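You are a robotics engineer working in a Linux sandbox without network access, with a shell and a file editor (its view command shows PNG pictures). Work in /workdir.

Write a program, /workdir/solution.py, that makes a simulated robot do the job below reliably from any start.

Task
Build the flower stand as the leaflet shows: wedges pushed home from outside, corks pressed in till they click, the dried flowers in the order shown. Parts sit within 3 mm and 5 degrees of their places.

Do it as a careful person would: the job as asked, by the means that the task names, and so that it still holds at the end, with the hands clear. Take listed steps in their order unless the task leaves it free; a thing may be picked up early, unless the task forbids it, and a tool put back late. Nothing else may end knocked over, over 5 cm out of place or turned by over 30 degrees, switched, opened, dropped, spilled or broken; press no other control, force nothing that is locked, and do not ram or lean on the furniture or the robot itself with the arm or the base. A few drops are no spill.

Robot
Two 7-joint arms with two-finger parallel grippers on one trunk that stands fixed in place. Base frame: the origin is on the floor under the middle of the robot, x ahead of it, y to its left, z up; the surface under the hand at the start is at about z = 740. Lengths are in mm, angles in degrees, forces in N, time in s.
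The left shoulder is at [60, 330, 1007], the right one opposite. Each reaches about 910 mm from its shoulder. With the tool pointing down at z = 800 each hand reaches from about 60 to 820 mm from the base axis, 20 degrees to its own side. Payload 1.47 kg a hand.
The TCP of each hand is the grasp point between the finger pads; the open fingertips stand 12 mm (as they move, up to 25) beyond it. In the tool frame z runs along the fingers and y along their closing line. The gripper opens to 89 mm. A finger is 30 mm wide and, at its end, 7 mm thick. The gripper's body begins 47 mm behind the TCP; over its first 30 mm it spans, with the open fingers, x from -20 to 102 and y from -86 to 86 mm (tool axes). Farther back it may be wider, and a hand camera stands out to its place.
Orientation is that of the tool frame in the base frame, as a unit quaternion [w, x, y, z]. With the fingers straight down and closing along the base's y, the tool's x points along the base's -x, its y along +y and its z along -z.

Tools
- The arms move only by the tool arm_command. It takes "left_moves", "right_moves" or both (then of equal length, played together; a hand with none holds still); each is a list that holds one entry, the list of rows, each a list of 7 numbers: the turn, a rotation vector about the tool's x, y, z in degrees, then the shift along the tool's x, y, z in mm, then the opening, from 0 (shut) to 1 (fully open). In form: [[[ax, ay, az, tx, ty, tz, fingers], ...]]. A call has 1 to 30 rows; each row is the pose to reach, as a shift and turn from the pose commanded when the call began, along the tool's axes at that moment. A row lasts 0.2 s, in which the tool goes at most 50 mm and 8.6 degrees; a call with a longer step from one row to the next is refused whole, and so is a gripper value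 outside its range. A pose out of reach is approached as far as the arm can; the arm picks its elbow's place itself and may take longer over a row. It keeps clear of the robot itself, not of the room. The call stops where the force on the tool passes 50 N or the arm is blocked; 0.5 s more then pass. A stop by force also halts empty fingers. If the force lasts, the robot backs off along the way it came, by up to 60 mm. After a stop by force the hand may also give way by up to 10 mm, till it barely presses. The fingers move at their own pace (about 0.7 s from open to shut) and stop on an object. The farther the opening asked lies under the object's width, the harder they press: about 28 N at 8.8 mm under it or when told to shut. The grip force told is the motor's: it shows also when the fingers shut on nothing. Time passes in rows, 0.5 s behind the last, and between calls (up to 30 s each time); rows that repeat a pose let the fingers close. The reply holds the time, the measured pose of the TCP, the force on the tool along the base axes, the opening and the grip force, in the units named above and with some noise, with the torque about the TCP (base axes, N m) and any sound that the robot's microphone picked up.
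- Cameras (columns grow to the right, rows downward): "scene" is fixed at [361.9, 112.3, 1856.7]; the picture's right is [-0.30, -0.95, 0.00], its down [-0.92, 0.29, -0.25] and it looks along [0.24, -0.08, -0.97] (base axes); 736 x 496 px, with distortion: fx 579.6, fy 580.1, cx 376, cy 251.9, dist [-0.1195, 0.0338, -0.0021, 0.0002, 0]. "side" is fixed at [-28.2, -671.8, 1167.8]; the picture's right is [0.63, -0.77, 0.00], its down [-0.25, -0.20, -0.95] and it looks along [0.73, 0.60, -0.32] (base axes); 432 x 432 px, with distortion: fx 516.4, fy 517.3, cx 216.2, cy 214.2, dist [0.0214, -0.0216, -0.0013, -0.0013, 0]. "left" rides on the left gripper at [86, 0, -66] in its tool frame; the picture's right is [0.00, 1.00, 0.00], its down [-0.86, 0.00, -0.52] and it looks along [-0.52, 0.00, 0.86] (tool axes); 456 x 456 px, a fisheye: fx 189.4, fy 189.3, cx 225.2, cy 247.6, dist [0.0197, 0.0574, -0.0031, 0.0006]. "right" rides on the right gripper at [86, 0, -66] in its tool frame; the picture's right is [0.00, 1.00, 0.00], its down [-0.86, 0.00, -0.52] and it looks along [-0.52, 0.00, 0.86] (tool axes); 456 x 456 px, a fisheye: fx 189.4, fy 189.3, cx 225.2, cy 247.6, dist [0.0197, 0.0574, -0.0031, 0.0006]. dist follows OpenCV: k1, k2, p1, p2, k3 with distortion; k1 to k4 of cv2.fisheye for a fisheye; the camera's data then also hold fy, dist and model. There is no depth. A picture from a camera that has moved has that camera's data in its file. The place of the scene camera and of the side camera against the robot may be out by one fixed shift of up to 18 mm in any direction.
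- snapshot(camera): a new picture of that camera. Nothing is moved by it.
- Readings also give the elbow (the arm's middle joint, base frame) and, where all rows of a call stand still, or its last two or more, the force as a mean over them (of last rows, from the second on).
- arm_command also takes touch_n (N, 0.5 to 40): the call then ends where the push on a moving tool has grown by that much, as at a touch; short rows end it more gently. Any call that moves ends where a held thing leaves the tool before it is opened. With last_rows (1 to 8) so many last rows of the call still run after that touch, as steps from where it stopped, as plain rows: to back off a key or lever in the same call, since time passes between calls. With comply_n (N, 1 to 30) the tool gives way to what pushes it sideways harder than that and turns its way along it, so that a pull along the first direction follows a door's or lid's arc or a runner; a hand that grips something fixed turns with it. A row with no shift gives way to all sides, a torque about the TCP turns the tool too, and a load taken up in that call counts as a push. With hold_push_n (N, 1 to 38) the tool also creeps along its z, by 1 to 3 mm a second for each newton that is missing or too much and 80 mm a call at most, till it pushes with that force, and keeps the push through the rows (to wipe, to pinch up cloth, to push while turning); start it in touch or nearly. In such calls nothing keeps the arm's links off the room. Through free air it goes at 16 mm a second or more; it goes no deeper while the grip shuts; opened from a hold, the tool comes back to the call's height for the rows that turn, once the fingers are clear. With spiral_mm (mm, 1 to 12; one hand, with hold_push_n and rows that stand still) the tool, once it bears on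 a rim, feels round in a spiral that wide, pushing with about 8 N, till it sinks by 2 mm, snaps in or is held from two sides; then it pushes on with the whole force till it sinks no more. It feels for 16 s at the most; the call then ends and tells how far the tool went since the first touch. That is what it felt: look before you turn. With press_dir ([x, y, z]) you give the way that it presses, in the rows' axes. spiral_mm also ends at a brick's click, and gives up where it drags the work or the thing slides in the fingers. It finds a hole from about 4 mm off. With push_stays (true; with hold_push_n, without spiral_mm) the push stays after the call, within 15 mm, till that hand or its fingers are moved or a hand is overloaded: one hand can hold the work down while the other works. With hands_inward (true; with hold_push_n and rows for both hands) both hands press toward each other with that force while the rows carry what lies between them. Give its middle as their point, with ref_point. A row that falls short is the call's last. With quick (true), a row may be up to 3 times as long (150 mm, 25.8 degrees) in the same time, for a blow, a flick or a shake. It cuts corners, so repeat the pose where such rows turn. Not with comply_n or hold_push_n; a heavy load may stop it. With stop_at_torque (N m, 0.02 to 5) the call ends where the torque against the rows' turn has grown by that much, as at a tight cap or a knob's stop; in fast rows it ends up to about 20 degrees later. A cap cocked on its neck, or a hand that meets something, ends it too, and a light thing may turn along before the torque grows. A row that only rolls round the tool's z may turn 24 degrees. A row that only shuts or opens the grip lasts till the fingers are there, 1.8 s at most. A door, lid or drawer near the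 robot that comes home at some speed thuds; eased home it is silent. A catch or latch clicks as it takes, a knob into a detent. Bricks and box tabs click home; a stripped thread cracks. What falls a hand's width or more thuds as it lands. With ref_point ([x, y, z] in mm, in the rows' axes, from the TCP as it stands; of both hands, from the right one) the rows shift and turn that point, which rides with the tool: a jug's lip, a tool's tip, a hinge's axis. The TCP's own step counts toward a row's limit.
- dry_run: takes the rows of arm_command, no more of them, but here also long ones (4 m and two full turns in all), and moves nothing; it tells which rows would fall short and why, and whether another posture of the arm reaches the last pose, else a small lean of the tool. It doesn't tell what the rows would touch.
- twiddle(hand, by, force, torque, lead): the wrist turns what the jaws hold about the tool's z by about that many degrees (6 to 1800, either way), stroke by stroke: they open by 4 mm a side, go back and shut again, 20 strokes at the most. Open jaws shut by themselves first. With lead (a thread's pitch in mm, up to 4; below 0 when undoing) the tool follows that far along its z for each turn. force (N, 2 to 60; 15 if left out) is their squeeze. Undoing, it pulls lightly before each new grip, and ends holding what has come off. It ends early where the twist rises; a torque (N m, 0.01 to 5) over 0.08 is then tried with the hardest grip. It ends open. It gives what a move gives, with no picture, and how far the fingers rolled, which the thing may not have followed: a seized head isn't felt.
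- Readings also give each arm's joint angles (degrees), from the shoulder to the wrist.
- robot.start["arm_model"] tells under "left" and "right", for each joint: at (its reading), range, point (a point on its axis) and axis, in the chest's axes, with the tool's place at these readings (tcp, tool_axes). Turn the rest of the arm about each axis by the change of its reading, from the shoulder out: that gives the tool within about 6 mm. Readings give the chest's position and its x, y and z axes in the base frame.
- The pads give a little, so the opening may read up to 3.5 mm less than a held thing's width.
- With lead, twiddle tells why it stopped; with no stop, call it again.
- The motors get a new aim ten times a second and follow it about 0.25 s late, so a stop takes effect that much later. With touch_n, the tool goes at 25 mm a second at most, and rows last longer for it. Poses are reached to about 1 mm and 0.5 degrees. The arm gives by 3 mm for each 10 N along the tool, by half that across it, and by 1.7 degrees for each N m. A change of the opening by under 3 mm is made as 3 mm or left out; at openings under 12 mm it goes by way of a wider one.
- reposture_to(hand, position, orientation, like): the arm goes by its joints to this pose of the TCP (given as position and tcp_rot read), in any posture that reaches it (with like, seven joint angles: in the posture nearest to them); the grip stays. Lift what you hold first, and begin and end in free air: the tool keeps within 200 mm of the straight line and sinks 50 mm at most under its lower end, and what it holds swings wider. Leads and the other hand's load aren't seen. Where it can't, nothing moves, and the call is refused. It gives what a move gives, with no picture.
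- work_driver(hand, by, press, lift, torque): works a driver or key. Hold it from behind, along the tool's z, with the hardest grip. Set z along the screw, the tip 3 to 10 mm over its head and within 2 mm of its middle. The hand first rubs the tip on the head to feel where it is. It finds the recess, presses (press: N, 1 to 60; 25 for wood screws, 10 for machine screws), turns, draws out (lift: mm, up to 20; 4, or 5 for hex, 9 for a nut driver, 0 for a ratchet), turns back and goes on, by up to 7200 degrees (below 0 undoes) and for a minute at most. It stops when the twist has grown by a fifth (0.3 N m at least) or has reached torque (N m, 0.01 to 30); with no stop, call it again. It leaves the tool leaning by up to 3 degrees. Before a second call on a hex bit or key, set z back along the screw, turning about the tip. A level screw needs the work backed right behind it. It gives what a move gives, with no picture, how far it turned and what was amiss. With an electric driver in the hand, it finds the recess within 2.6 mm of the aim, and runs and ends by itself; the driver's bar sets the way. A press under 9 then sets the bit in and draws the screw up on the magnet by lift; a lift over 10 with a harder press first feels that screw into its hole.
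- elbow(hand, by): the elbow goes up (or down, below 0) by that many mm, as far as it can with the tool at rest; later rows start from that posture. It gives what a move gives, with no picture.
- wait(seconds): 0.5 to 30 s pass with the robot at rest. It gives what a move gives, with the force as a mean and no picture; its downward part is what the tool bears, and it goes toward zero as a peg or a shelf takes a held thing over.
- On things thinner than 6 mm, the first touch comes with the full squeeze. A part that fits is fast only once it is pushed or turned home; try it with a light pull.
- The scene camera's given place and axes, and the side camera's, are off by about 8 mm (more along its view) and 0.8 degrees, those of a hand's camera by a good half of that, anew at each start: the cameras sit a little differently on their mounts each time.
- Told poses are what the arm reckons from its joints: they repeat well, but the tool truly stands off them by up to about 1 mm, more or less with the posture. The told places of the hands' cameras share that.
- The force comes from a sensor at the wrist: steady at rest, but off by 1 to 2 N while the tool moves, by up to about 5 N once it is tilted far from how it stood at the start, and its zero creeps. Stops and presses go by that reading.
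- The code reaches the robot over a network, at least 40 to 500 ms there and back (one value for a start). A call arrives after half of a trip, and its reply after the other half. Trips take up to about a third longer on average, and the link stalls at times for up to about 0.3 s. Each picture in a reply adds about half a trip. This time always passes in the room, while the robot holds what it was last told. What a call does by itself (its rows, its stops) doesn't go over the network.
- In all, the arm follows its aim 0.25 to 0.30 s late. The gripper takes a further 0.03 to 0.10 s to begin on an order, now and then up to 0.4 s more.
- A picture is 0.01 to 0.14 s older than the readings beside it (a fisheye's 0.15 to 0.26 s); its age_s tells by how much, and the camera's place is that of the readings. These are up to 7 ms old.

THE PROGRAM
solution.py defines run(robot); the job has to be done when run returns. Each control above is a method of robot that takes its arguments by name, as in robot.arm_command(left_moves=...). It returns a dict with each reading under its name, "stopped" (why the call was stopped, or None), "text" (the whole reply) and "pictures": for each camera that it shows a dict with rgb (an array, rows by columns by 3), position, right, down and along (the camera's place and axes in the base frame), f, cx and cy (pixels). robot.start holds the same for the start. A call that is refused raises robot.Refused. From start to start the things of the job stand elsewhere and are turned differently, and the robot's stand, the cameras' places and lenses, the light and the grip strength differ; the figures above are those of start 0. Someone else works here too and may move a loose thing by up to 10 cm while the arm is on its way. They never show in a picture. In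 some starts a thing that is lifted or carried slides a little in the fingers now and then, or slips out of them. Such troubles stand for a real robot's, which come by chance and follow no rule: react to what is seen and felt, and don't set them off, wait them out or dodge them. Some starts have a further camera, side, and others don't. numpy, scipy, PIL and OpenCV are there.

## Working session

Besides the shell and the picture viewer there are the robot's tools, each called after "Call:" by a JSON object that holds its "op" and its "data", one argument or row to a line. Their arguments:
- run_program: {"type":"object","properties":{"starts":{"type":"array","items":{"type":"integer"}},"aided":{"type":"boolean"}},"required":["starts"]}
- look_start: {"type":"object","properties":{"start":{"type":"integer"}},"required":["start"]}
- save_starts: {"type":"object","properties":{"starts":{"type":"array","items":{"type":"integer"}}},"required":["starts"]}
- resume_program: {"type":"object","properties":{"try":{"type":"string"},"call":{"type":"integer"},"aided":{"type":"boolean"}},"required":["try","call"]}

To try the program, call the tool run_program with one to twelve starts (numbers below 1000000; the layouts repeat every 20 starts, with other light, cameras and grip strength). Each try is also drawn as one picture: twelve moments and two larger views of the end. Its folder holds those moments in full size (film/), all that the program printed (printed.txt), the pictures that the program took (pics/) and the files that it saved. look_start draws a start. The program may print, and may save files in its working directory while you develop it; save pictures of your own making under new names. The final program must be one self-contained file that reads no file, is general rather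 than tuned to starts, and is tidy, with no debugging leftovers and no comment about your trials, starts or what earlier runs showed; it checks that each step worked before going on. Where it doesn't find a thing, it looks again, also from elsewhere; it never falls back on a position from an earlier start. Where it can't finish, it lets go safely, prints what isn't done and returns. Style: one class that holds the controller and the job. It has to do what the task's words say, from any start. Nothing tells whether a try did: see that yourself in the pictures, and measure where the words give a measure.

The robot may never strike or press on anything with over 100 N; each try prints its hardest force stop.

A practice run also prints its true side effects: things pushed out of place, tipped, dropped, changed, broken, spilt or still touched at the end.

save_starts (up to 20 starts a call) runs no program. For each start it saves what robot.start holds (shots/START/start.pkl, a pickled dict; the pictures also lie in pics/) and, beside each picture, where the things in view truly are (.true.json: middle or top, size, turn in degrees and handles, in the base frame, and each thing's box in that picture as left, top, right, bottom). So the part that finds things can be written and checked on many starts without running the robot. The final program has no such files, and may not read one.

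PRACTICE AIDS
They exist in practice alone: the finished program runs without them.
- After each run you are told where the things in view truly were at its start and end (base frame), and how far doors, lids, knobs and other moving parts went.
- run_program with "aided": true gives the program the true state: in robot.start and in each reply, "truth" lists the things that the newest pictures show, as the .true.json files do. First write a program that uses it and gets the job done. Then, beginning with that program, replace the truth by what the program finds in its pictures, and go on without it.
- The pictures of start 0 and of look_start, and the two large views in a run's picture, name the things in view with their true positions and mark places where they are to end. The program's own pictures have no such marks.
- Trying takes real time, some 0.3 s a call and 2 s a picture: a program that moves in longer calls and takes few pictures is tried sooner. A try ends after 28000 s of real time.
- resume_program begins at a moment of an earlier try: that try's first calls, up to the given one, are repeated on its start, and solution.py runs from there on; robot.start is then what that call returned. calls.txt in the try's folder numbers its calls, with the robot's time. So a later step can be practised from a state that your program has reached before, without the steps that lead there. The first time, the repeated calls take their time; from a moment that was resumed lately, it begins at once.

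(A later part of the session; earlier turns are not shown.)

```bash
cd /workdir; ls -la . src tmp | head -100; wc -l src/*
```

```text
.:
total 100
drwxr-xr-x  8 agent agent  4096 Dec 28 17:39 .
drwxr-xr-x 22 root  root   4096 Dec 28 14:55 ..
-rw-r--r--  1 agent agent  2506 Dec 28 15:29 cam.py
-rw-r--r--  1 agent agent  1639 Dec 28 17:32 dev.py
-rw-r--r--  1 agent agent   559 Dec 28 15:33 exp_kin.py
-rw-r--r--  1 agent agent 10283 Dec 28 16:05 exp_phys.py
-rw-r--r--  1 agent agent  2964 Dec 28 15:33 exp_survey.py
-rw-r--r--  1 agent agent  1544 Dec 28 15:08 explore1.py
-rw-r--r--  1 agent agent   309 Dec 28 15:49 mkphys.py
-rw-r--r--  1 agent agent   820 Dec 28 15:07 mont.py
drwxr-xr-x  2 agent agent  4096 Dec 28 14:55 pics
-rwxr-xr-x  1 agent agent   469 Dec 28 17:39 run2.sh
drwxr-xr-x 28 agent agent  4096 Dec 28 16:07 runs
drwxr-xr-x 22 agent agent  4096 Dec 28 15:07 shots
-rw-r--r--  1 agent agent 16486 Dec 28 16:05 solution.py
drwxr-xr-x  2 agent agent  4096 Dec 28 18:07 src
drwxr-xr-x  3 agent agent  4096 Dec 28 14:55 start0
drwxr-xr-x  2 agent agent  4096 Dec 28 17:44 tmp
-rw-r--r--  1 agent agent  1242 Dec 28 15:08 truth.py

src:
total 100
drwxr-xr-x 2 agent agent  4096 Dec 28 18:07 .
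drwxr-xr-x 8 agent agent  4096 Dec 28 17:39 ..
-rw-r--r-- 1 agent agent  2812 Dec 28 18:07 00_head.py
-rw-r--r-- 1 agent agent  6148 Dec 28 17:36 10_build.py
-rw-r--r-- 1 agent agent  4982 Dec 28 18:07 12_kit.py
-rw-r--r-- 1 agent agent  1679 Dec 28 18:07 14_tint.py
-rw-r--r-- 1 agent agent  2686 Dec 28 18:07 15_free.py
-rw-r--r-- 1 agent agent  6008 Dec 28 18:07 17_grasp.py
-rw-r--r-- 1 agent agent   745 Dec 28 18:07 25_init.py
-rw-r--r-- 1 agent agent  3927 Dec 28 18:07 30_arm.py
-rw-r--r-- 1 agent agent  8316 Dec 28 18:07 32_move.py
-rw-r--r-- 1 agent agent 12431 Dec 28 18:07 40_see.py
-rw-r--r-- 1 agent agent 11106 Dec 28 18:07 45_find.py
-rw-r--r-- 1 agent agent  4289 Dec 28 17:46 50_world.py

tmp:
total 316472
drwxr-xr-x 2 agent agent      4096 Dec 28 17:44 .
drwxr-xr-x 8 agent agent      4096 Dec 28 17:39 ..
-rw-r--r-- 1 agent agent    587880 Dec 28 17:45 a.png
-rw-r--r-- 1 agent agent 307086302 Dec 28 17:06 acc.pkl
-rw-r--r-- 1 agent agent   5082817 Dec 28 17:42 all20.png
-rw-r--r-- 1 agent agent   2308850 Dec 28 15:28 b.png
-rw-r--r-- 1 agent agent      2233 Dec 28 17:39 base.py
-rw-r--r-- 1 agent agent   5828825 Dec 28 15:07 c.png
-rw-r--r-- 1 agent agent      1118 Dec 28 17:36 cl.py
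-rw-r--r-- 1 agent agent   2893869 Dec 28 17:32 col.pkl
-rw-r--r-- 1 agent agent      2169 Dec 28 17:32 col.py
-rw-r--r-- 1 agent agent      2250 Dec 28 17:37 cork.py
-rw-r--r-- 1 agent agent      1588 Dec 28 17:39 det.py
-rw-r--r-- 1 agent agent      2181 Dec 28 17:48 det0.txt
-rw-r--r-- 1 agent agent      2306 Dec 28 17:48 det1.txt
-rw-r--r-- 1 agent agent      2396 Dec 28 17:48 det12.txt
-rw-r--r-- 1 agent agent      2046 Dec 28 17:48 det14.txt
-rw-r--r-- 1 agent agent      2445 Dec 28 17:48 det15.txt
-rw-r--r-- 1 agent agent      2382 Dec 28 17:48 det16.txt
-rw-r--r-- 1 agent agent      2387 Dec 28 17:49 det17.txt
-rw-r--r-- 1 agent agent      2122 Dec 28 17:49 det18.txt
-rw-r--r-- 1 agent agent      2052 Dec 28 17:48 det3.txt
-rw-r--r-- 1 agent agent      2044 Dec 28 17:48 det5.txt
-rw-r--r-- 1 agent agent      2177 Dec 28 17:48 det7.txt
-rw-r--r-- 1 agent agent      2536 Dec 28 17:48 det9.txt
-rw-r--r-- 1 agent agent     43441 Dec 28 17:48 devmod.py
-rw-r--r-- 1 agent agent       660 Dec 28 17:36 ev.py
-rw-r--r-- 1 agent agent      3136 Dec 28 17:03 geo.py
-rw-r--r-- 1 agent agent      2313 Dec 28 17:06 geo2.py
-rw-r--r-- 1 agent agent      1234 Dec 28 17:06 geo3.py
-rw-r--r-- 1 agent agent      5927 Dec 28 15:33 kin.py
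-rw-r--r-- 1 agent agent      1410 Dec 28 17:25 leaf.py
-rw-r--r-- 1 agent agent     10203 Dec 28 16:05 log.txt
-rw-r--r-- 1 agent agent      1630 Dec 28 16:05 mockphys.py
-rw-r--r-- 1 agent agent       136 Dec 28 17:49 o1.txt
-rw-r--r-- 1 agent agent       194 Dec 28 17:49 o2.txt
-rw-r--r-- 1 agent agent      1224 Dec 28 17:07 p.pkl
-rw-r--r-- 1 agent agent     41265 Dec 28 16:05 shots.pkl
-rw-r--r-- 1 agent agent       799 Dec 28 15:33 t.py
-rw-r--r-- 1 agent agent       282 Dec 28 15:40 v1.py
-rw-r--r-- 1 agent agent       605 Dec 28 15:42 v2.py
-rw-r--r-- 1 agent agent       519 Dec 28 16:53 v3.py
-rw-r--r-- 1 agent agent       552 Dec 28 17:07 v4.py
-rw-r--r-- 1 agent agent       373 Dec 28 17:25 v5.py
-rw-r--r-- 1 agent agent       998 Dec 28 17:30 v6.py
-rw-r--r-- 1 agent agent       710 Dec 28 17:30 v7.py
-rw-r--r-- 1 agent agent       759 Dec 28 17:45 v8.py
  107 src/00_head.py
  130 src/10_build.py
   83 src/12_kit.py
   33 src/14_tint.py
   52 src/15_free.py
   86 src/17_grasp.py
   15 src/25_init.py
   71 src/30_arm.py
  145 src/32_move.py
  202 src/40_see.py
  176 src/45_find.py
   72 src/50_world.py
 1172 total
```

```bash
cd /workdir; cat src/00_head.py src/10_build.py src/12_kit.py
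```

```text
"""Builds the flower stand of the leaflet with a two-armed robot.

Lengths are in mm, angles in degrees and forces in N. A pose is a 4x4 matrix in the base frame.
"""
from functools import lru_cache
from types import SimpleNamespace as Record

import cv2
import numpy as np
from numpy.linalg import inv as inverse
from scipy.spatial import cKDTree
from scipy.spatial.transform import Rotation

HANDS = ('left', 'right')
X, Y, Z = np.eye(3)


# ---------------------------------------------------------------- geometry

def pose(position=(0, 0, 0), axes=np.eye(3)):
    result = np.eye(4)
    result[:3, :3], result[:3, 3] = axes, position
    return result


def shift(x=0.0, y=0.0, z=0.0):
    return pose((x, y, z))


def turn(axis, degrees):
    return pose(axes=cv2.Rodrigues(np.radians(degrees) * np.asarray(axis, float))[0])


def carry(a, points):
    return np.asarray(points) @ a[:3, :3].T + a[:3, 3]


def carry_all(poses, points):
    return points @ poses[:, :3, :3].transpose(0, 2, 1) + poses[:, None, :3, 3]


def motions(shifts, turns):
    """A stack of poses from rows of shifts and of rotation vectors."""
    result = np.tile(np.eye(4), (len(shifts), 1, 1))
    result[:, :3, :3], result[:, :3, 3] = Rotation.from_rotvec(turns, degrees=True).as_matrix(), shifts
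    return result


def about(point, motion):
    return pose(point) @ motion @ pose(-np.asarray(point))


def moved(a, by):
    return pose(a[:3, 3] + by, a[:3, :3])


def dot(a, b):
    return np.einsum('...i,...i->...', a, b)


def norm(v):
    return np.sqrt(dot(v, v))


def unit(v):
    return v / (norm(v)[..., None] + 1e-12)


def apart(a, b):
    return norm(a[:3, 3] - b[:3, 3])


def turn_between(a, b):
    """The rotation vector, in a's axes, that turns pose a into pose b."""
    return Rotation.from_matrix(a[:3, :3].T @ b[:3, :3]).as_rotvec(degrees=True)


def blend(a, b, share):
    return moved(a @ turn(turn_between(a, b), share), share * (b - a)[:3, 3])


def tip_onto(a, b):
    """The shortest turn that takes direction a to direction b."""
    axis = np.cross(a, b)
    return turn(unit(axis), np.degrees(np.arctan2(norm(axis), a @ b)))


def heading(v):
    return np.degrees(np.arctan2(v[1], v[0]))


def tool_pose(position, yaw, lean=0.0):
    """Fingers down, the camera looking toward yaw; a lean swings the fingers that way."""
    return moved(turn(Z, yaw) @ turn(Y, 180 - lean), position)


def thin_out(poses):
    """As few of the poses after the first as leave each within one row's step of the one before."""
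    kept = [poses[0]]
    for place, after in zip(poses[1:], poses[2:]):
        if apart(kept[-1], after) > 43 or norm(turn_between(kept[-1], after)) > 7.7:
            kept.append(place)
    return [*kept[1:], *poses[1:][-1:]]


def other_hand(hand):
    return HANDS[hand == 'left']


# ---------------------------------------------------------------- shapes

def oblong(size_x, size_y, z, x=0.0, y=0.0):
    return np.array([[x + i * size_x / 2, y + j * size_y / 2, z]
                     for i, j in ((-1, -1), (1, -1), (1, 1), (-1, 1))])


def circle(width, z, x=0.0, y=0.0):
    angles = np.linspace(0, 2 * np.pi, 24, endpoint=False)
    return np.c_[x + width / 2 * np.cos(angles), y + width / 2 * np.sin(angles), np.full(24, z)]


def scaled(ring, factor):
    return ring.mean(0) + factor * (ring - ring.mean(0))


def skin(rings):
    """The surface through the rings: its facets, and its outer edges.

    An edge holds its start, its end, and the normals and middles of the two facets that meet there.
    """
    a = np.array(rings, float)
    b = np.roll(a, -1, 1)
    normals = unit(np.cross(b[1:] - a[:-1], a[1:] - b[:-1]))
    facets = np.stack([a[:-1], b[:-1], b[1:], a[1:]], 2)
    middles = facets.mean(2)
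    around = np.stack([a[1:-1], b[1:-1], normals[:-1], normals[1:], middles[:-1], middles[1:]], 2)
    along = np.stack([a[:-1], a[1:], np.roll(normals, 1, 1), normals, np.roll(middles, 1, 1), middles], 2)
    edges = np.concatenate([around.reshape(-1, 6, 3), along.reshape(-1, 6, 3)])
    return Record(facets=facets.reshape(-1, 4, 3), edges=edges[dot(edges[:, 5] - edges[:, 4], edges[:, 2]) < -1e-3])


def body(*rings):
    return skin([scaled(rings[0], 0.01), *rings, scaled(rings[-1], 0.01)])


def turned(*profile):
    """A round body from pairs of width and height."""
    return body(*[circle(width, z) for width, z in profile])


def hole(ring, inward=-Z):
    rim = skin([scaled(ring, 1.8), ring, ring + 10 * inward]).edges
    return Record(facets=np.zeros((0, 4, 3)), edges=rim[np.abs(rim[:, 2] @ inward) > 0.9])


def block(size_x, size_y, bottom, top, x=0.0, y=0.0, round_off=False):
    """A box or an upright cylinder: its middle, its half sizes, and whether it is round."""
    return [x, y, (bottom + top) / 2, size_x / 2, size_y / 2, (top - bottom) / 2, round_off]


def rod(width, bottom, top):
    return block(width, width, bottom, top, round_off=True)


def block_body(solid):
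    x, y, z, half_x, half_y, half_z, _ = solid
    return body(*[oblong(2 * half_x, 2 * half_y, z + side * half_z, x, y) for side in (-1, 1)])


def surface(solids, spacing):
    """Points all over the faces of the blocks."""
    clouds = []
    for solid in np.array(solids, float):
        half = solid[3:6]
        ticks = [np.linspace(-1, 1, int(np.ceil(2 * size / spacing)) + 1) for size in half]
        for k in range(3):
            face = np.stack(np.meshgrid(*ticks[:k], [-1, 1], *ticks[k + 1:]), -1).reshape(-1, 3)
            if solid[6]:
                face[:, :2] /= np.maximum(1, norm(face[:, :2]))[:, None]
            clouds.append(solid[:3] + face * half)
    return np.unique(np.concatenate(clouds), axis=0)


def edge_samples(edges, spacing):
    counts = np.maximum(1, np.round(norm(edges[:, 1] - edges[:, 0]) / spacing)).astype(int)
    shares = np.concatenate([(np.arange(count) + 0.5) / count for count in counts])[:, None]
    edges = np.repeat(edges, counts, 0)
    tangents = unit(edges[:, 1] - edges[:, 0])
    return Record(points=edges[:, 0] + shares * (edges[:, 1] - edges[:, 0]), tangents=tangents, normals=edges[:, 2:4],
                  widths=2 * norm(np.cross(edges[:, 4:] - edges[:, :1], tangents[:, None])),
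                  smooth=dot(edges[:, 2], edges[:, 3]) > 0.85)


def face_samples(facets, count=240):
    """Points spread evenly over the facets, with normals as long as the area that each stands for."""
    normals = np.cross(facets[:, 2] - facets[:, 0], facets[:, 3] - facets[:, 1]) / 2
    areas, steps = np.cumsum(norm(normals)), np.arange(count) + 0.5
    chosen = np.searchsorted(areas, steps / count * areas[-1])
    u, v = (steps * 0.7549 % 1)[:, None], (steps * 0.5698 % 1)[:, None]
    a, b, c, d = facets[chosen].transpose(1, 0, 2)
    return Record(points=(a + u * (b - a)) * (1 - v) + (d + u * (c - d)) * v,
                  normals=unit(normals[chosen]) * areas[-1] / count)


def shape(colour, solids, bodies=None, holes=(), spacing=2.0, rests=(), order=1, levels=(0, 8)):
    """A thing's model: its edges and faces to see it by, and blocks for what it hides and touches.

    The rests are the ways in which it can lie other than upright, the levels the heights over the table at which it
    may do so; order counts the turns about z after which it looks the same.
    """
    skins = [*(bodies or map(block_body, solids)), *holes]
    facets = np.concatenate([each.facets for each in skins])
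    corners = np.unique(facets.reshape(-1, 3).round(2), axis=0)
    middle = (corners.min(0) + corners.max(0)) / 2
    span = norm(corners - middle).max()
    return Record(colour=colour, solids=np.array(solids, float), cloud=surface(solids, 2.0), corners=corners,
                  edges=edge_samples(np.concatenate([each.edges for each in skins]), spacing),
                  faces=face_samples(facets), middle=middle, span=span, radius=span,
                  rests=np.array([pose(), *rests]), levels=np.array(levels),
                  symmetries=np.array([turn(Z, 360 * k / order) for k in range(order)]))


def first_hit(solids, origin, rays, margin):
    """How far each ray goes before it meets one of the blocks, grown by margin."""
    result = np.full(len(rays), np.inf)
    steps = 1 / np.where(np.abs(rays.T) < 1e-6, 1e-6, rays.T)
    for solid in solids:
        start, half = origin - solid[:3], np.maximum(solid[3:6] + margin, 0.1)
        middle, span = -start[:, None] * steps, half[:, None] * np.abs(steps)
        enter, leave = (middle - span).max(0), (middle + span).min(0)
        if solid[6]:
            flat = rays[:, 0] ** 2 + rays[:, 1] ** 2 + 1e-12
            nearest = -rays[:, :2] @ start[:2] / flat
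            chord = np.sqrt(np.maximum(nearest ** 2 + (half[0] ** 2 - start[:2] @ start[:2]) / flat, 0))
            enter, leave = np.maximum(enter, nearest - chord), np.minimum(leave, nearest + chord)
        result = np.where((0 < enter) & (enter < leave) & (enter < result), enter, result)
    return result


# ---------------------------------------------------------------- the kit

TABLE, TABLE_EDGE, LEAFLET = 740.0, 410.0, 850.0
POST_X, ROW_Y, TUBE_X = 104.0, 18.0, (-66.0, -22.0, 22.0, 66.0)
TRAY_Y = (-84.0, -28.0, 28.0, 84.0)
ON_FACE = [turn(X, 90), turn(X, -90)]


def rail_shape(colour, slot_width):
    holes = [hole(oblong(16.8, slot_width, 10, x)) for x in (-POST_X, POST_X)]
    holes += [hole(circle(25.4, 10, x)) for x in TUBE_X]
    return shape(colour, [block(244, 48, 0, 10)], holes=holes, spacing=4, order=2, levels=(0, 16))


def post_shape():
    profile = [(27, 0), (30, 1.5), (30, 16), (42, 16), (42, 36), (30, 36), (30, 71.5), (25, 74), (20, 74),
               (20, 105), (14, 108)]
    slot = np.array([[8, -3.4, 84], [8, 3.4, 84], [8, 3.4, 94.7], [8, -3.4, 94.7]])
    solids = [block(16, 30, 0, 72), block(16, 42, 16, 36), block(16, 20, 72, 106), block(16, 14, 106, 108)]
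    return shape('oak', solids, [body(*[oblong(16, *ring) for ring in profile])],
                 [hole(slot, -X), hole(carry(turn(Z, 180), slot), X)], 2.5, [turn(Y, 90), turn(X, 90)], 2)


def wedge_shape():
    rings = [oblong(top, 6, x, -top / 2) for top, x in ((7, -24), (10, 0), (20, 0), (20, 14))]
    solids = [block(14, 6, 0, 20, x=7), block(24, 6, 0, 7, x=-12), block(12, 6, 7, 8.5, x=-6)]
    return shape('walnut', solids, [body(*[carry(turn(Y, 90), ring) for ring in rings])], spacing=1.5,
                 rests=[*ON_FACE, turn(Y, 18), turn(Y, -18), turn(X, 180) @ turn(Y, -28)],
                 levels=(0, 8, 90))


def stem_shape(colour, length, width, head):
    """A dried flower of that length, with a head of that width and height."""
    angles = np.radians(np.linspace(-80, 80, 9))
    bloom = turned(*zip(width * np.cos(angles), length - head / 2 + head / 2 * np.sin(angles)))
    stalk = turned((3, 0), (3, length - head))
    stalk.facets = stalk.facets[:0]
    solids = [rod(3, 0, length - head), rod(0.55 * width, length - head + 1, length - 1),
              rod(0.9 * width, length - 0.7 * head, length - 0.3 * head)]
    model = shape(colour, solids, [bloom, stalk], spacing=4, rests=[turn(Y, 85)], order=24)
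    model.corners = np.r_[model.corners, circle(3, 0)]
    model.neck, model.radius = length - head, length
    return model


SHAPES = {
    'rail tray': shape('slate', [block(260, 240, 0, 8), *[block(45, 31.5, 8, 24.8, x, -80) for x in (-65, 65)],
                                 *[block(8, 140, 8, 16, x, 42.5) for x in (-44, 44)]], spacing=6, levels=[0]),
    'parts tray': shape('slate', [block(260, 240, 0, 8), block(35, 202, 8, 20, -35), block(41, 208, 8, 39, 35),
                                  block(19, 188, 8, 47, 100), block(20, 71, 8, 13.5, -100),
                                  *[block(20, 52, 8, 13.5, -100, y) for y in (-82, 82)]], spacing=6, levels=[0],
                        holes=[hole(circle(width, z, x, y))
                               for width, z, x in ((19.5, 20, -35), (25.8, 39, 35)) for y in TRAY_Y]),
    'plinth': shape('oak', [block(244, 100, 0, 22)], spacing=4, levels=[0],
                    holes=[*[hole(oblong(16.3, 30.3, 22, x, ROW_Y)) for x in (-POST_X, POST_X)],
                           hole(oblong(57.6, 5, 22, 0, -38))]),
    'dark rail': rail_shape('walnut', 30.6),
    'pale rail': rail_shape('oak', 20.4),
    'post': post_shape(),
    'wedge': wedge_shape(),
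    'tube': shape('glass', [rod(25, 7, 92), rod(18, 1, 7)], spacing=3, rests=[turn(Y, 90), turn(Y, 72)], order=24,
                  bodies=[turned((9, 0), (15.5, 1.2), (20.5, 3.8), (23.8, 7.3), (25, 11.5), (25, 92))]),
    'cork': shape('oak', [rod(28, 0, 11), rod(19, -10, 0)], [turned((17, -10), (21, -6), (21, 0), (28, 0), (28, 11))],
                  [hole(circle(12.3, 11))], 3, [turn(Y, 62), turn(Y, 180)], 24, (0, 8, 10)),
    'lavender': stem_shape('purple', 164, 14.5, 44),
    'billy button': stem_shape('yellow', 143, 23.5, 24),
    'globe amaranth': stem_shape('crimson', 144, 20.5, 25),
    'bunny tail': stem_shape('cream', 156, 19.5, 36),
    'sign': shape('slate', [block(56, 4, 0, 30)], rests=ON_FACE),
}
FLAT_THINGS = ('rail tray', 'parts tray', 'plinth')
LARGE_THINGS = ('plinth', 'pale rail', 'dark rail', 'rail tray', 'parts tray')
FLOWERS = ('lavender', 'billy button', 'globe amaranth', 'bunny tail')
KIT = (*LARGE_THINGS, 'post', 'post', *FLOWERS, *['tube'] * 4, *['cork'] * 4, 'wedge', 'wedge', 'sign')

# Poses that are easily taken for each other, and where things lie against others in the kit as it is laid out.
LOOK_ALIKES = {'plinth': [turn(Z, 180)], 'rail': [shift(-44), shift(44)], 'tray': [turn(Z, 90 * k) for k in (1, 2, 3)]}
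LAID_OUT = {'dark rail': ('pale rail', [turn(Z, angle) @ shift(0, 85) for angle in (0, 180)]),
            'rail tray': ('dark rail', [turn(Z, angle) @ shift(0, -85, -16) for angle in (0, 180)]),
            'sign': ('parts tray', [shift(-100, 0, 8) @ turn(Z, -90)]),
            **{flower: ('parts tray', [shift(100, y, 8) for y in TRAY_Y]) for flower in FLOWERS}}
```

```bash
cd /workdir; cat src/14_tint.py src/15_free.py src/17_grasp.py src/25_init.py
```

```text
# ---------------------------------------------------------------- colours

SHADES = np.array([[0.33, 0.34, 0.33], [1, -1, 0], [-0.5, -0.5, 1]], np.float32)
TINTS = np.array([[1, 0, -1], [-0.5, 1, -0.5], [0, 1, 0]], np.float32)


def above(limit, softness, warm=0.0, green=0.0, light=0.0):
    """A soft bound on a pixel's tints, which are logarithms measured against the table's colour."""
    return np.array([warm, green, light, -limit], np.float32) / softness


def below(limit, softness, **tints):
    return -above(limit, softness, **tints)


COLOURS = {
    'oak': [above(0.17, 0.07, warm=1), above(-0.025, 0.015, green=1, warm=-0.06), below(0.2, 0.04, green=1)],
    'walnut': [above(0.09, 0.05, warm=1), below(-0.017, 0.012, green=1, warm=-0.04), above(-0.18, 0.04, green=1),
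               below(-0.1, 0.2, light=1)],
    'glass': [above(0.028, 0.015, green=1), above(0.035, 0.015, green=1, warm=-0.2), below(0.2, 0.04, green=1)],
    'slate': [below(-0.075, 0.04, warm=1, light=0.03), below(0.035, 0.015, green=1), above(-0.06, 0.02, green=1)],
    'purple': [below(-0.13, 0.05, green=1), below(0.1, 0.1, warm=1)],
    'yellow': [above(0.22, 0.06, green=1), above(0.5, 0.1, warm=1)],
    'crimson': [below(-0.2, 0.06, green=1), above(0.25, 0.1, warm=1)],
    'cream': [above(0.018, 0.01, green=1), above(0.01, 0.04, warm=1), below(0.3, 0.05, warm=1)],
}

# The stages of a fit: how many pixels far it looks for an edge, and whether by colour or else by shade.
FINE_STAGES = [(4, False), (3, False), (2, False), (1.5, False)]
STAGES = [(5, True), (3, True), (3, False), (2, False), (1.5, False)]
WIDE_STAGES = [(14, True), (12, True), (10, True), (7, True), *STAGES]


def freedom(members, frame, shifts, turns):
    """A way for things or views to move together in a fit, with the spread to expect along the frame's axes."""
    return Record(members=members, frame=frame, motion=pose(), spread=np.r_[shifts * np.ones(3), turns * np.ones(3)])


def among(thing, things):
    return any(thing is other for other in things)


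# ---------------------------------------------------------------- the arms

JOINT_LIMITS = np.array([[-170, -110, -170, 24, -170, -85, -169], [170, 110, 170, 168, 170, 170, 169]])
EASY_JOINTS = np.array([[-120, -60, -70, 42, -95, 10, -150], [120, 75, 70, 150, 95, 130, 150]])
JOINT_WEIGHTS = np.array([0, 0, 1.2, 0, 0.5, 0, 0.02]) * 1e-4
WIDEST, STAND_OFF, ARMS_APART = 89.0, 60.0, 190.0
AT_EASE = {'left': tool_pose((260, 480, 1080), 215), 'right': tool_pose((260, -480, 1080), 145)}
SURVEYED = {'left': np.array([600.0, 280, 1030]), 'right': np.array([600.0, -280, 1030])}
SURVEY_ROUND = np.array([(-130, -220, 0), (80, -190, 0), (120, 0, 0), (70, 200, 0), (-130, 220, 0)])
MAP_CORNER, MAP_SIZE = np.array([100, -800]), np.array([900, 1600])


def fingertip(opening):
    """How far the fingertips stand beyond the TCP at this opening."""
    return np.sqrt(55 ** 2 - (opening / 2 - 9) ** 2) - 30


@lru_cache(maxsize=None)
def gripper_shape(opening):
    """Blocks for the finger plates and their ribs, then for the links, the body, the camera and the wrist."""
    tip, half = fingertip(opening), opening / 2
    fingers = [(32, 7, tip - 42, tip, 3.5), (16, 7, tip - 42, tip - 6, 10.5), (32, 22, tip - 54, tip - 36, 12),
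               (32, 38, -50, tip - 52, 19)]
    solids = [block(*sizes, y=side * (half + out)) for *sizes, out in fingers for side in (-1, 1)]
    solids += [block(64, 106, -150, -47, x=7), block(34, 34, -80, -44, x=94), block(40, 30, -80, -60, x=58),
               block(30, 44, -128, -82, x=-47), rod(100, -270, -150)]
    return Record(solids=np.array(solids, float), middle=np.array([15.0, 0, -60]), radius=125.0)


@lru_cache(maxsize=None)
def gripper_cloud(opening, shut_to, coming=0.0):
    """Points on all that the gripper sweeps as it comes so far along its axis and shuts to that width."""
    solids = gripper_shape(opening).solids + np.array([0, 0, -coming / 2, 0, 0, coming / 2, 0])
    fingers = np.r_[solids[:4], gripper_shape(shut_to).solids[:2]]
    return np.r_[surface(fingers, 5.5), surface(solids[4:], 12)].astype(np.float32)


def cells(points):
    """Where the points fall in a flattened height map of square millimetres."""
    row, column = (np.clip(points[..., k] - MAP_CORNER[k], 0, MAP_SIZE[k] - 1).astype(np.int32) for k in (0, 1))
    return row * MAP_SIZE[1] + column


# ---------------------------------------------------------------- grasps and seats

def grasps(width, rows, frame=pose(), cost=0.0, plays=(10, 6)):
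    """Ways to hold a thing, with the fingers closing along the frame's y and the camera on either side.

    A row holds the tool's tilt toward the frame's x, the x and z of a point on the fingertips' edge, how far the
    edge's middle lies from that point, and how far short of its seat the thing is let go; None where it can't be
    seated in this grasp. A play is how much wider than the thing the fingers open.
    """
    return [Record(pose=frame @ shift(x, 0, z) @ turn(Y, 180 + tilt) @ shift(aside) @ turn(Z, side)
                   @ shift(z=-fingertip(width)), width=width, opening=width + play, short=short,
                   cost=cost + 1.5 * (play < plays[0]))
            for tilt, x, z, aside, short in rows for side in (0, 180) for play in plays]


def stem_grasps(neck):
    """By the stalk, just under the head; the fingers stop above the cork, and the flower slides the rest."""
    rows = [(90, -10, neck - 2.5, -16, 136.5 - neck), (75, -9, neck - 5, -16, 138 - neck)]
    return grasps(3, rows, plays=[13]) + grasps(3, [(90, -3.5, neck - 3, -16, 137 - neck)], cost=3, plays=[13])


ACROSS, BACK_ACROSS = turn(Z, -90), turn(Z, 90)
WEDGE_ENDS = [(90, -1.8, 1.5, 16, None), (90, -1.8, 0, 4, None), (90, -1.8, 12, -16, None)]
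RAIL_GRASPS = (grasps(48, [(0, 0, -2, 0, 0), (15, 0, 0, 0, 0), (30, 0, 2, 0, 0)], plays=(12, 6))
               + grasps(48, [(0, 0, 1.5, 0, 0), (15, 0, 5.5, 0, 0)], cost=1, plays=(12, 6))
               + grasps(48, [(0, 40, 1.5, 0, 0)], cost=3))
GRASPS = {
    'post': (grasps(16, [(0, 0, 80, 0, 0), (15, 0, 82, 0, 0), (30, 0, 84, 0, 0)], ACROSS, plays=(14, 6))
             + grasps(20, [(0, 0, 80, 0, 0), (15, 0, 82, 0, 0), (30, 0, 86, 0, 0)], cost=0.5, plays=(14, 6))
             + grasps(20, [(30, -6.5, 88, -16, 0), (45, -6.5, 91, -16, 0), (60, -6.5, 100, -16, 0),
                           (90, -6.5, 108, -16, 0)], cost=1)
             + grasps(30, [(90, -6.5, 54, 0, None), (120, -6.5, 46, 16, None), (135, -6.5, 53, 16, None)], cost=1)
             + grasps(16, [(45, -8, 85, -16, 0), (90, -8, 55, 0, None)], ACROSS, cost=2, plays=[10])),
    'dark rail': RAIL_GRASPS,
    'pale rail': RAIL_GRASPS,
    'wedge': (grasps(6, [(0, -3, 7.5, -16, 0), (-15, 1.5, 4, -16, 0), (15, -3, 11, -16, 0)])
              + grasps(6, [(0, -3, 11, -16, 0), (-15, 1.5, 7, -16, 0), (-30, 6.5, 4, -16, 0), (-30, 6.5, 7, -16, 0),
                           (30, -3, 17.5, -16, 0)], cost=1.5, plays=[10])
              + grasps(6, [(0, 13, 7.5, 16, None), (-18, 0, 8, 0, None), (18, 0, 10, 0, None), (90, -4, 10, 0, None),
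                           (150, 7, 13, 0, None)], cost=1, plays=[10])
              + [grasp for frame in (ACROSS, BACK_ACROSS) for grasp in
                 grasps(38, WEDGE_ENDS, shift(-5) @ frame, plays=(8, 5))
                 + grasps(20, [(90, -1.8, z, 0, None) for z in (0, -10, 10)], shift(7, 0, 10) @ frame @ turn(X, 90),
                          cost=1, plays=[8])]),
    'tube': (grasps(25, [(0, 0, 72, 0, 0), (15, 0, 75, 0, 0), (30, 0, 76, 6, 0)])
             + grasps(25, [(30, -10.5, 81, -16, 5), (45, -10.5, 87, -16, 6), (60, -10.5, 92, -16, 6),
                           (90, -10.5, 99, -16, 3)], cost=1, plays=[7])
             + grasps(25, [(90, -8, 50, 0, None), (120, -10.5, 40, 16, None), (135, -10.5, 46, 16, None)], plays=[8])),
    'cork': (grasps(28, [(0, 0, 1.5, 0, 0), (15, 8, 1.5, 16, 0)])
             + grasps(28, [(30, 4.5, 1.5, 16, 0), (30, 8.7, -2, 16, 0), (45, 5, -1.5, 16, 0), (60, -2, 0.5, 16, 0),
                           (180, 0, 9.5, 0, None), (135, 6, 9.5, -16, None), (90, -6, 5, 0, None)], cost=1, plays=[8])),
    **{flower: stem_grasps(SHAPES[flower].neck) for flower in FLOWERS},
    'sign': (grasps(56, [(20, 10, 12.5, 16, 0), (30, 4, 12.5, 16, 0), (45, 2, 12.5, 16, 0), (60, -3, 12.5, 16, 0)], ACROSS)
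             + grasps(56, [(0, 0, 12.5, 0, None), (90, -1, 1.5, 16, None), (-90, 1, 1.5, -16, None)], ACROSS, plays=[8])),
}
PINCHES = grasps(30, [(tilt, 0, 14, 0, 0) for tilt in (0, -15, 15, -30, 30)], shift(-1) @ ACROSS, plays=[28])
PRESSES = grasps(0, [(0, 0, 11, 0, 0), (12, 8, 11, 16, 0), (25, 8, 11, 16, 0)], plays=[0])
DRAGS = [grasp for frame, width in ((pose(), 20), (turn(Z, 180), 20), (ACROSS, 16), (BACK_ACROSS, 16))
         for grasp in grasps(width, [(0, 0, 80, 0, 0), (15, 0, 82, 0, 0)], frame, plays=[12])]


def fitting(seats, into, entry, slack, parked):
    """How a kind of part goes on the stand, and on the table.

    That is: its seats in the plinth's frame, the kind of part that takes it, from where it comes to its seat, the
    shifts and turns that it can make there, and the ways in which it may be put down for a new grasp.
    """
    return Record(seats=seats, into=into, entry=np.array(entry, float), slack=slack, parked=parked)


STEPS = {
    'post': fitting([shift(x, ROW_Y, 6) for x in (-POST_X, POST_X)], 'plinth', 26 * Z, (0.2, (0.5, 0.5, 0.7)),
                    [pose(), turn(Y, 90)]),
    'dark rail': fitting([shift(0, ROW_Y, 42)], 'plinth', 82 * Z, (0.4, 0.15), [pose()]),
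    'pale rail': fitting([shift(0, ROW_Y, 80)], 'plinth', 44 * Z, (0.5, 0.15), [pose()]),
    'wedge': fitting([shift(0, ROW_Y, 90) @ turn(Z, angle) @ shift(POST_X + 8) for angle in (0, 180)], 'post',
                     (28, 0, 1.8), ((3, 0.3, 0.5), 1.5), [turn(X, 8), turn(X, -8), pose(), *ON_FACE]),
    'tube': fitting([shift(x, ROW_Y, 22) for x in TUBE_X], 'pale rail', 78 * Z, (0.3, 0.3), [turn(Y, 90)]),
    'cork': fitting([shift(x, ROW_Y, 114) for x in TUBE_X], 'tube', 19 * Z, (0.6, 1.0), [pose(), turn(Y, 90)]),
    **{flower: fitting([shift(x, ROW_Y, 25)], 'cork', 112 * Z, ((1.5, 1.5, 1), (2.5, 2.5, 0.1)), [turn(Y, 85)])
       for flower, x in zip(FLOWERS, TUBE_X)},
    'sign': fitting([shift(0, -38, 12)], 'plinth', 19 * Z, (0.5, (2, 0.2, 0.5)), [pose(), *ON_FACE]),
}
WEDGE_SHORT, DETOUR = 7.0, 14.0


class StandBuilder:
    """The controller of both arms, and the job. A RuntimeError stands for a setback from which it goes on."""

    def __init__(self, robot):
        self.robot, self.state, self.random = robot, robot.start, np.random.default_rng(0)
        self.arms = {hand: self.read_arm(hand) for hand in HANDS}
        self.openings = dict.fromkeys(HANDS, WIDEST)
        self.mounts, self.rays, self.whites = {}, {}, {}
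        self.things = [Record(kind=kind, shape=SHAPES[kind], pose=None, level=True, clear=False, last=None, seat=None,
                              home=False) for kind in KIT]
        self.plinth, self.load, self.clicked = self.things[0], None, False
        self.sure, self.surveys, self.setbacks = 0.4, 0, 0
```

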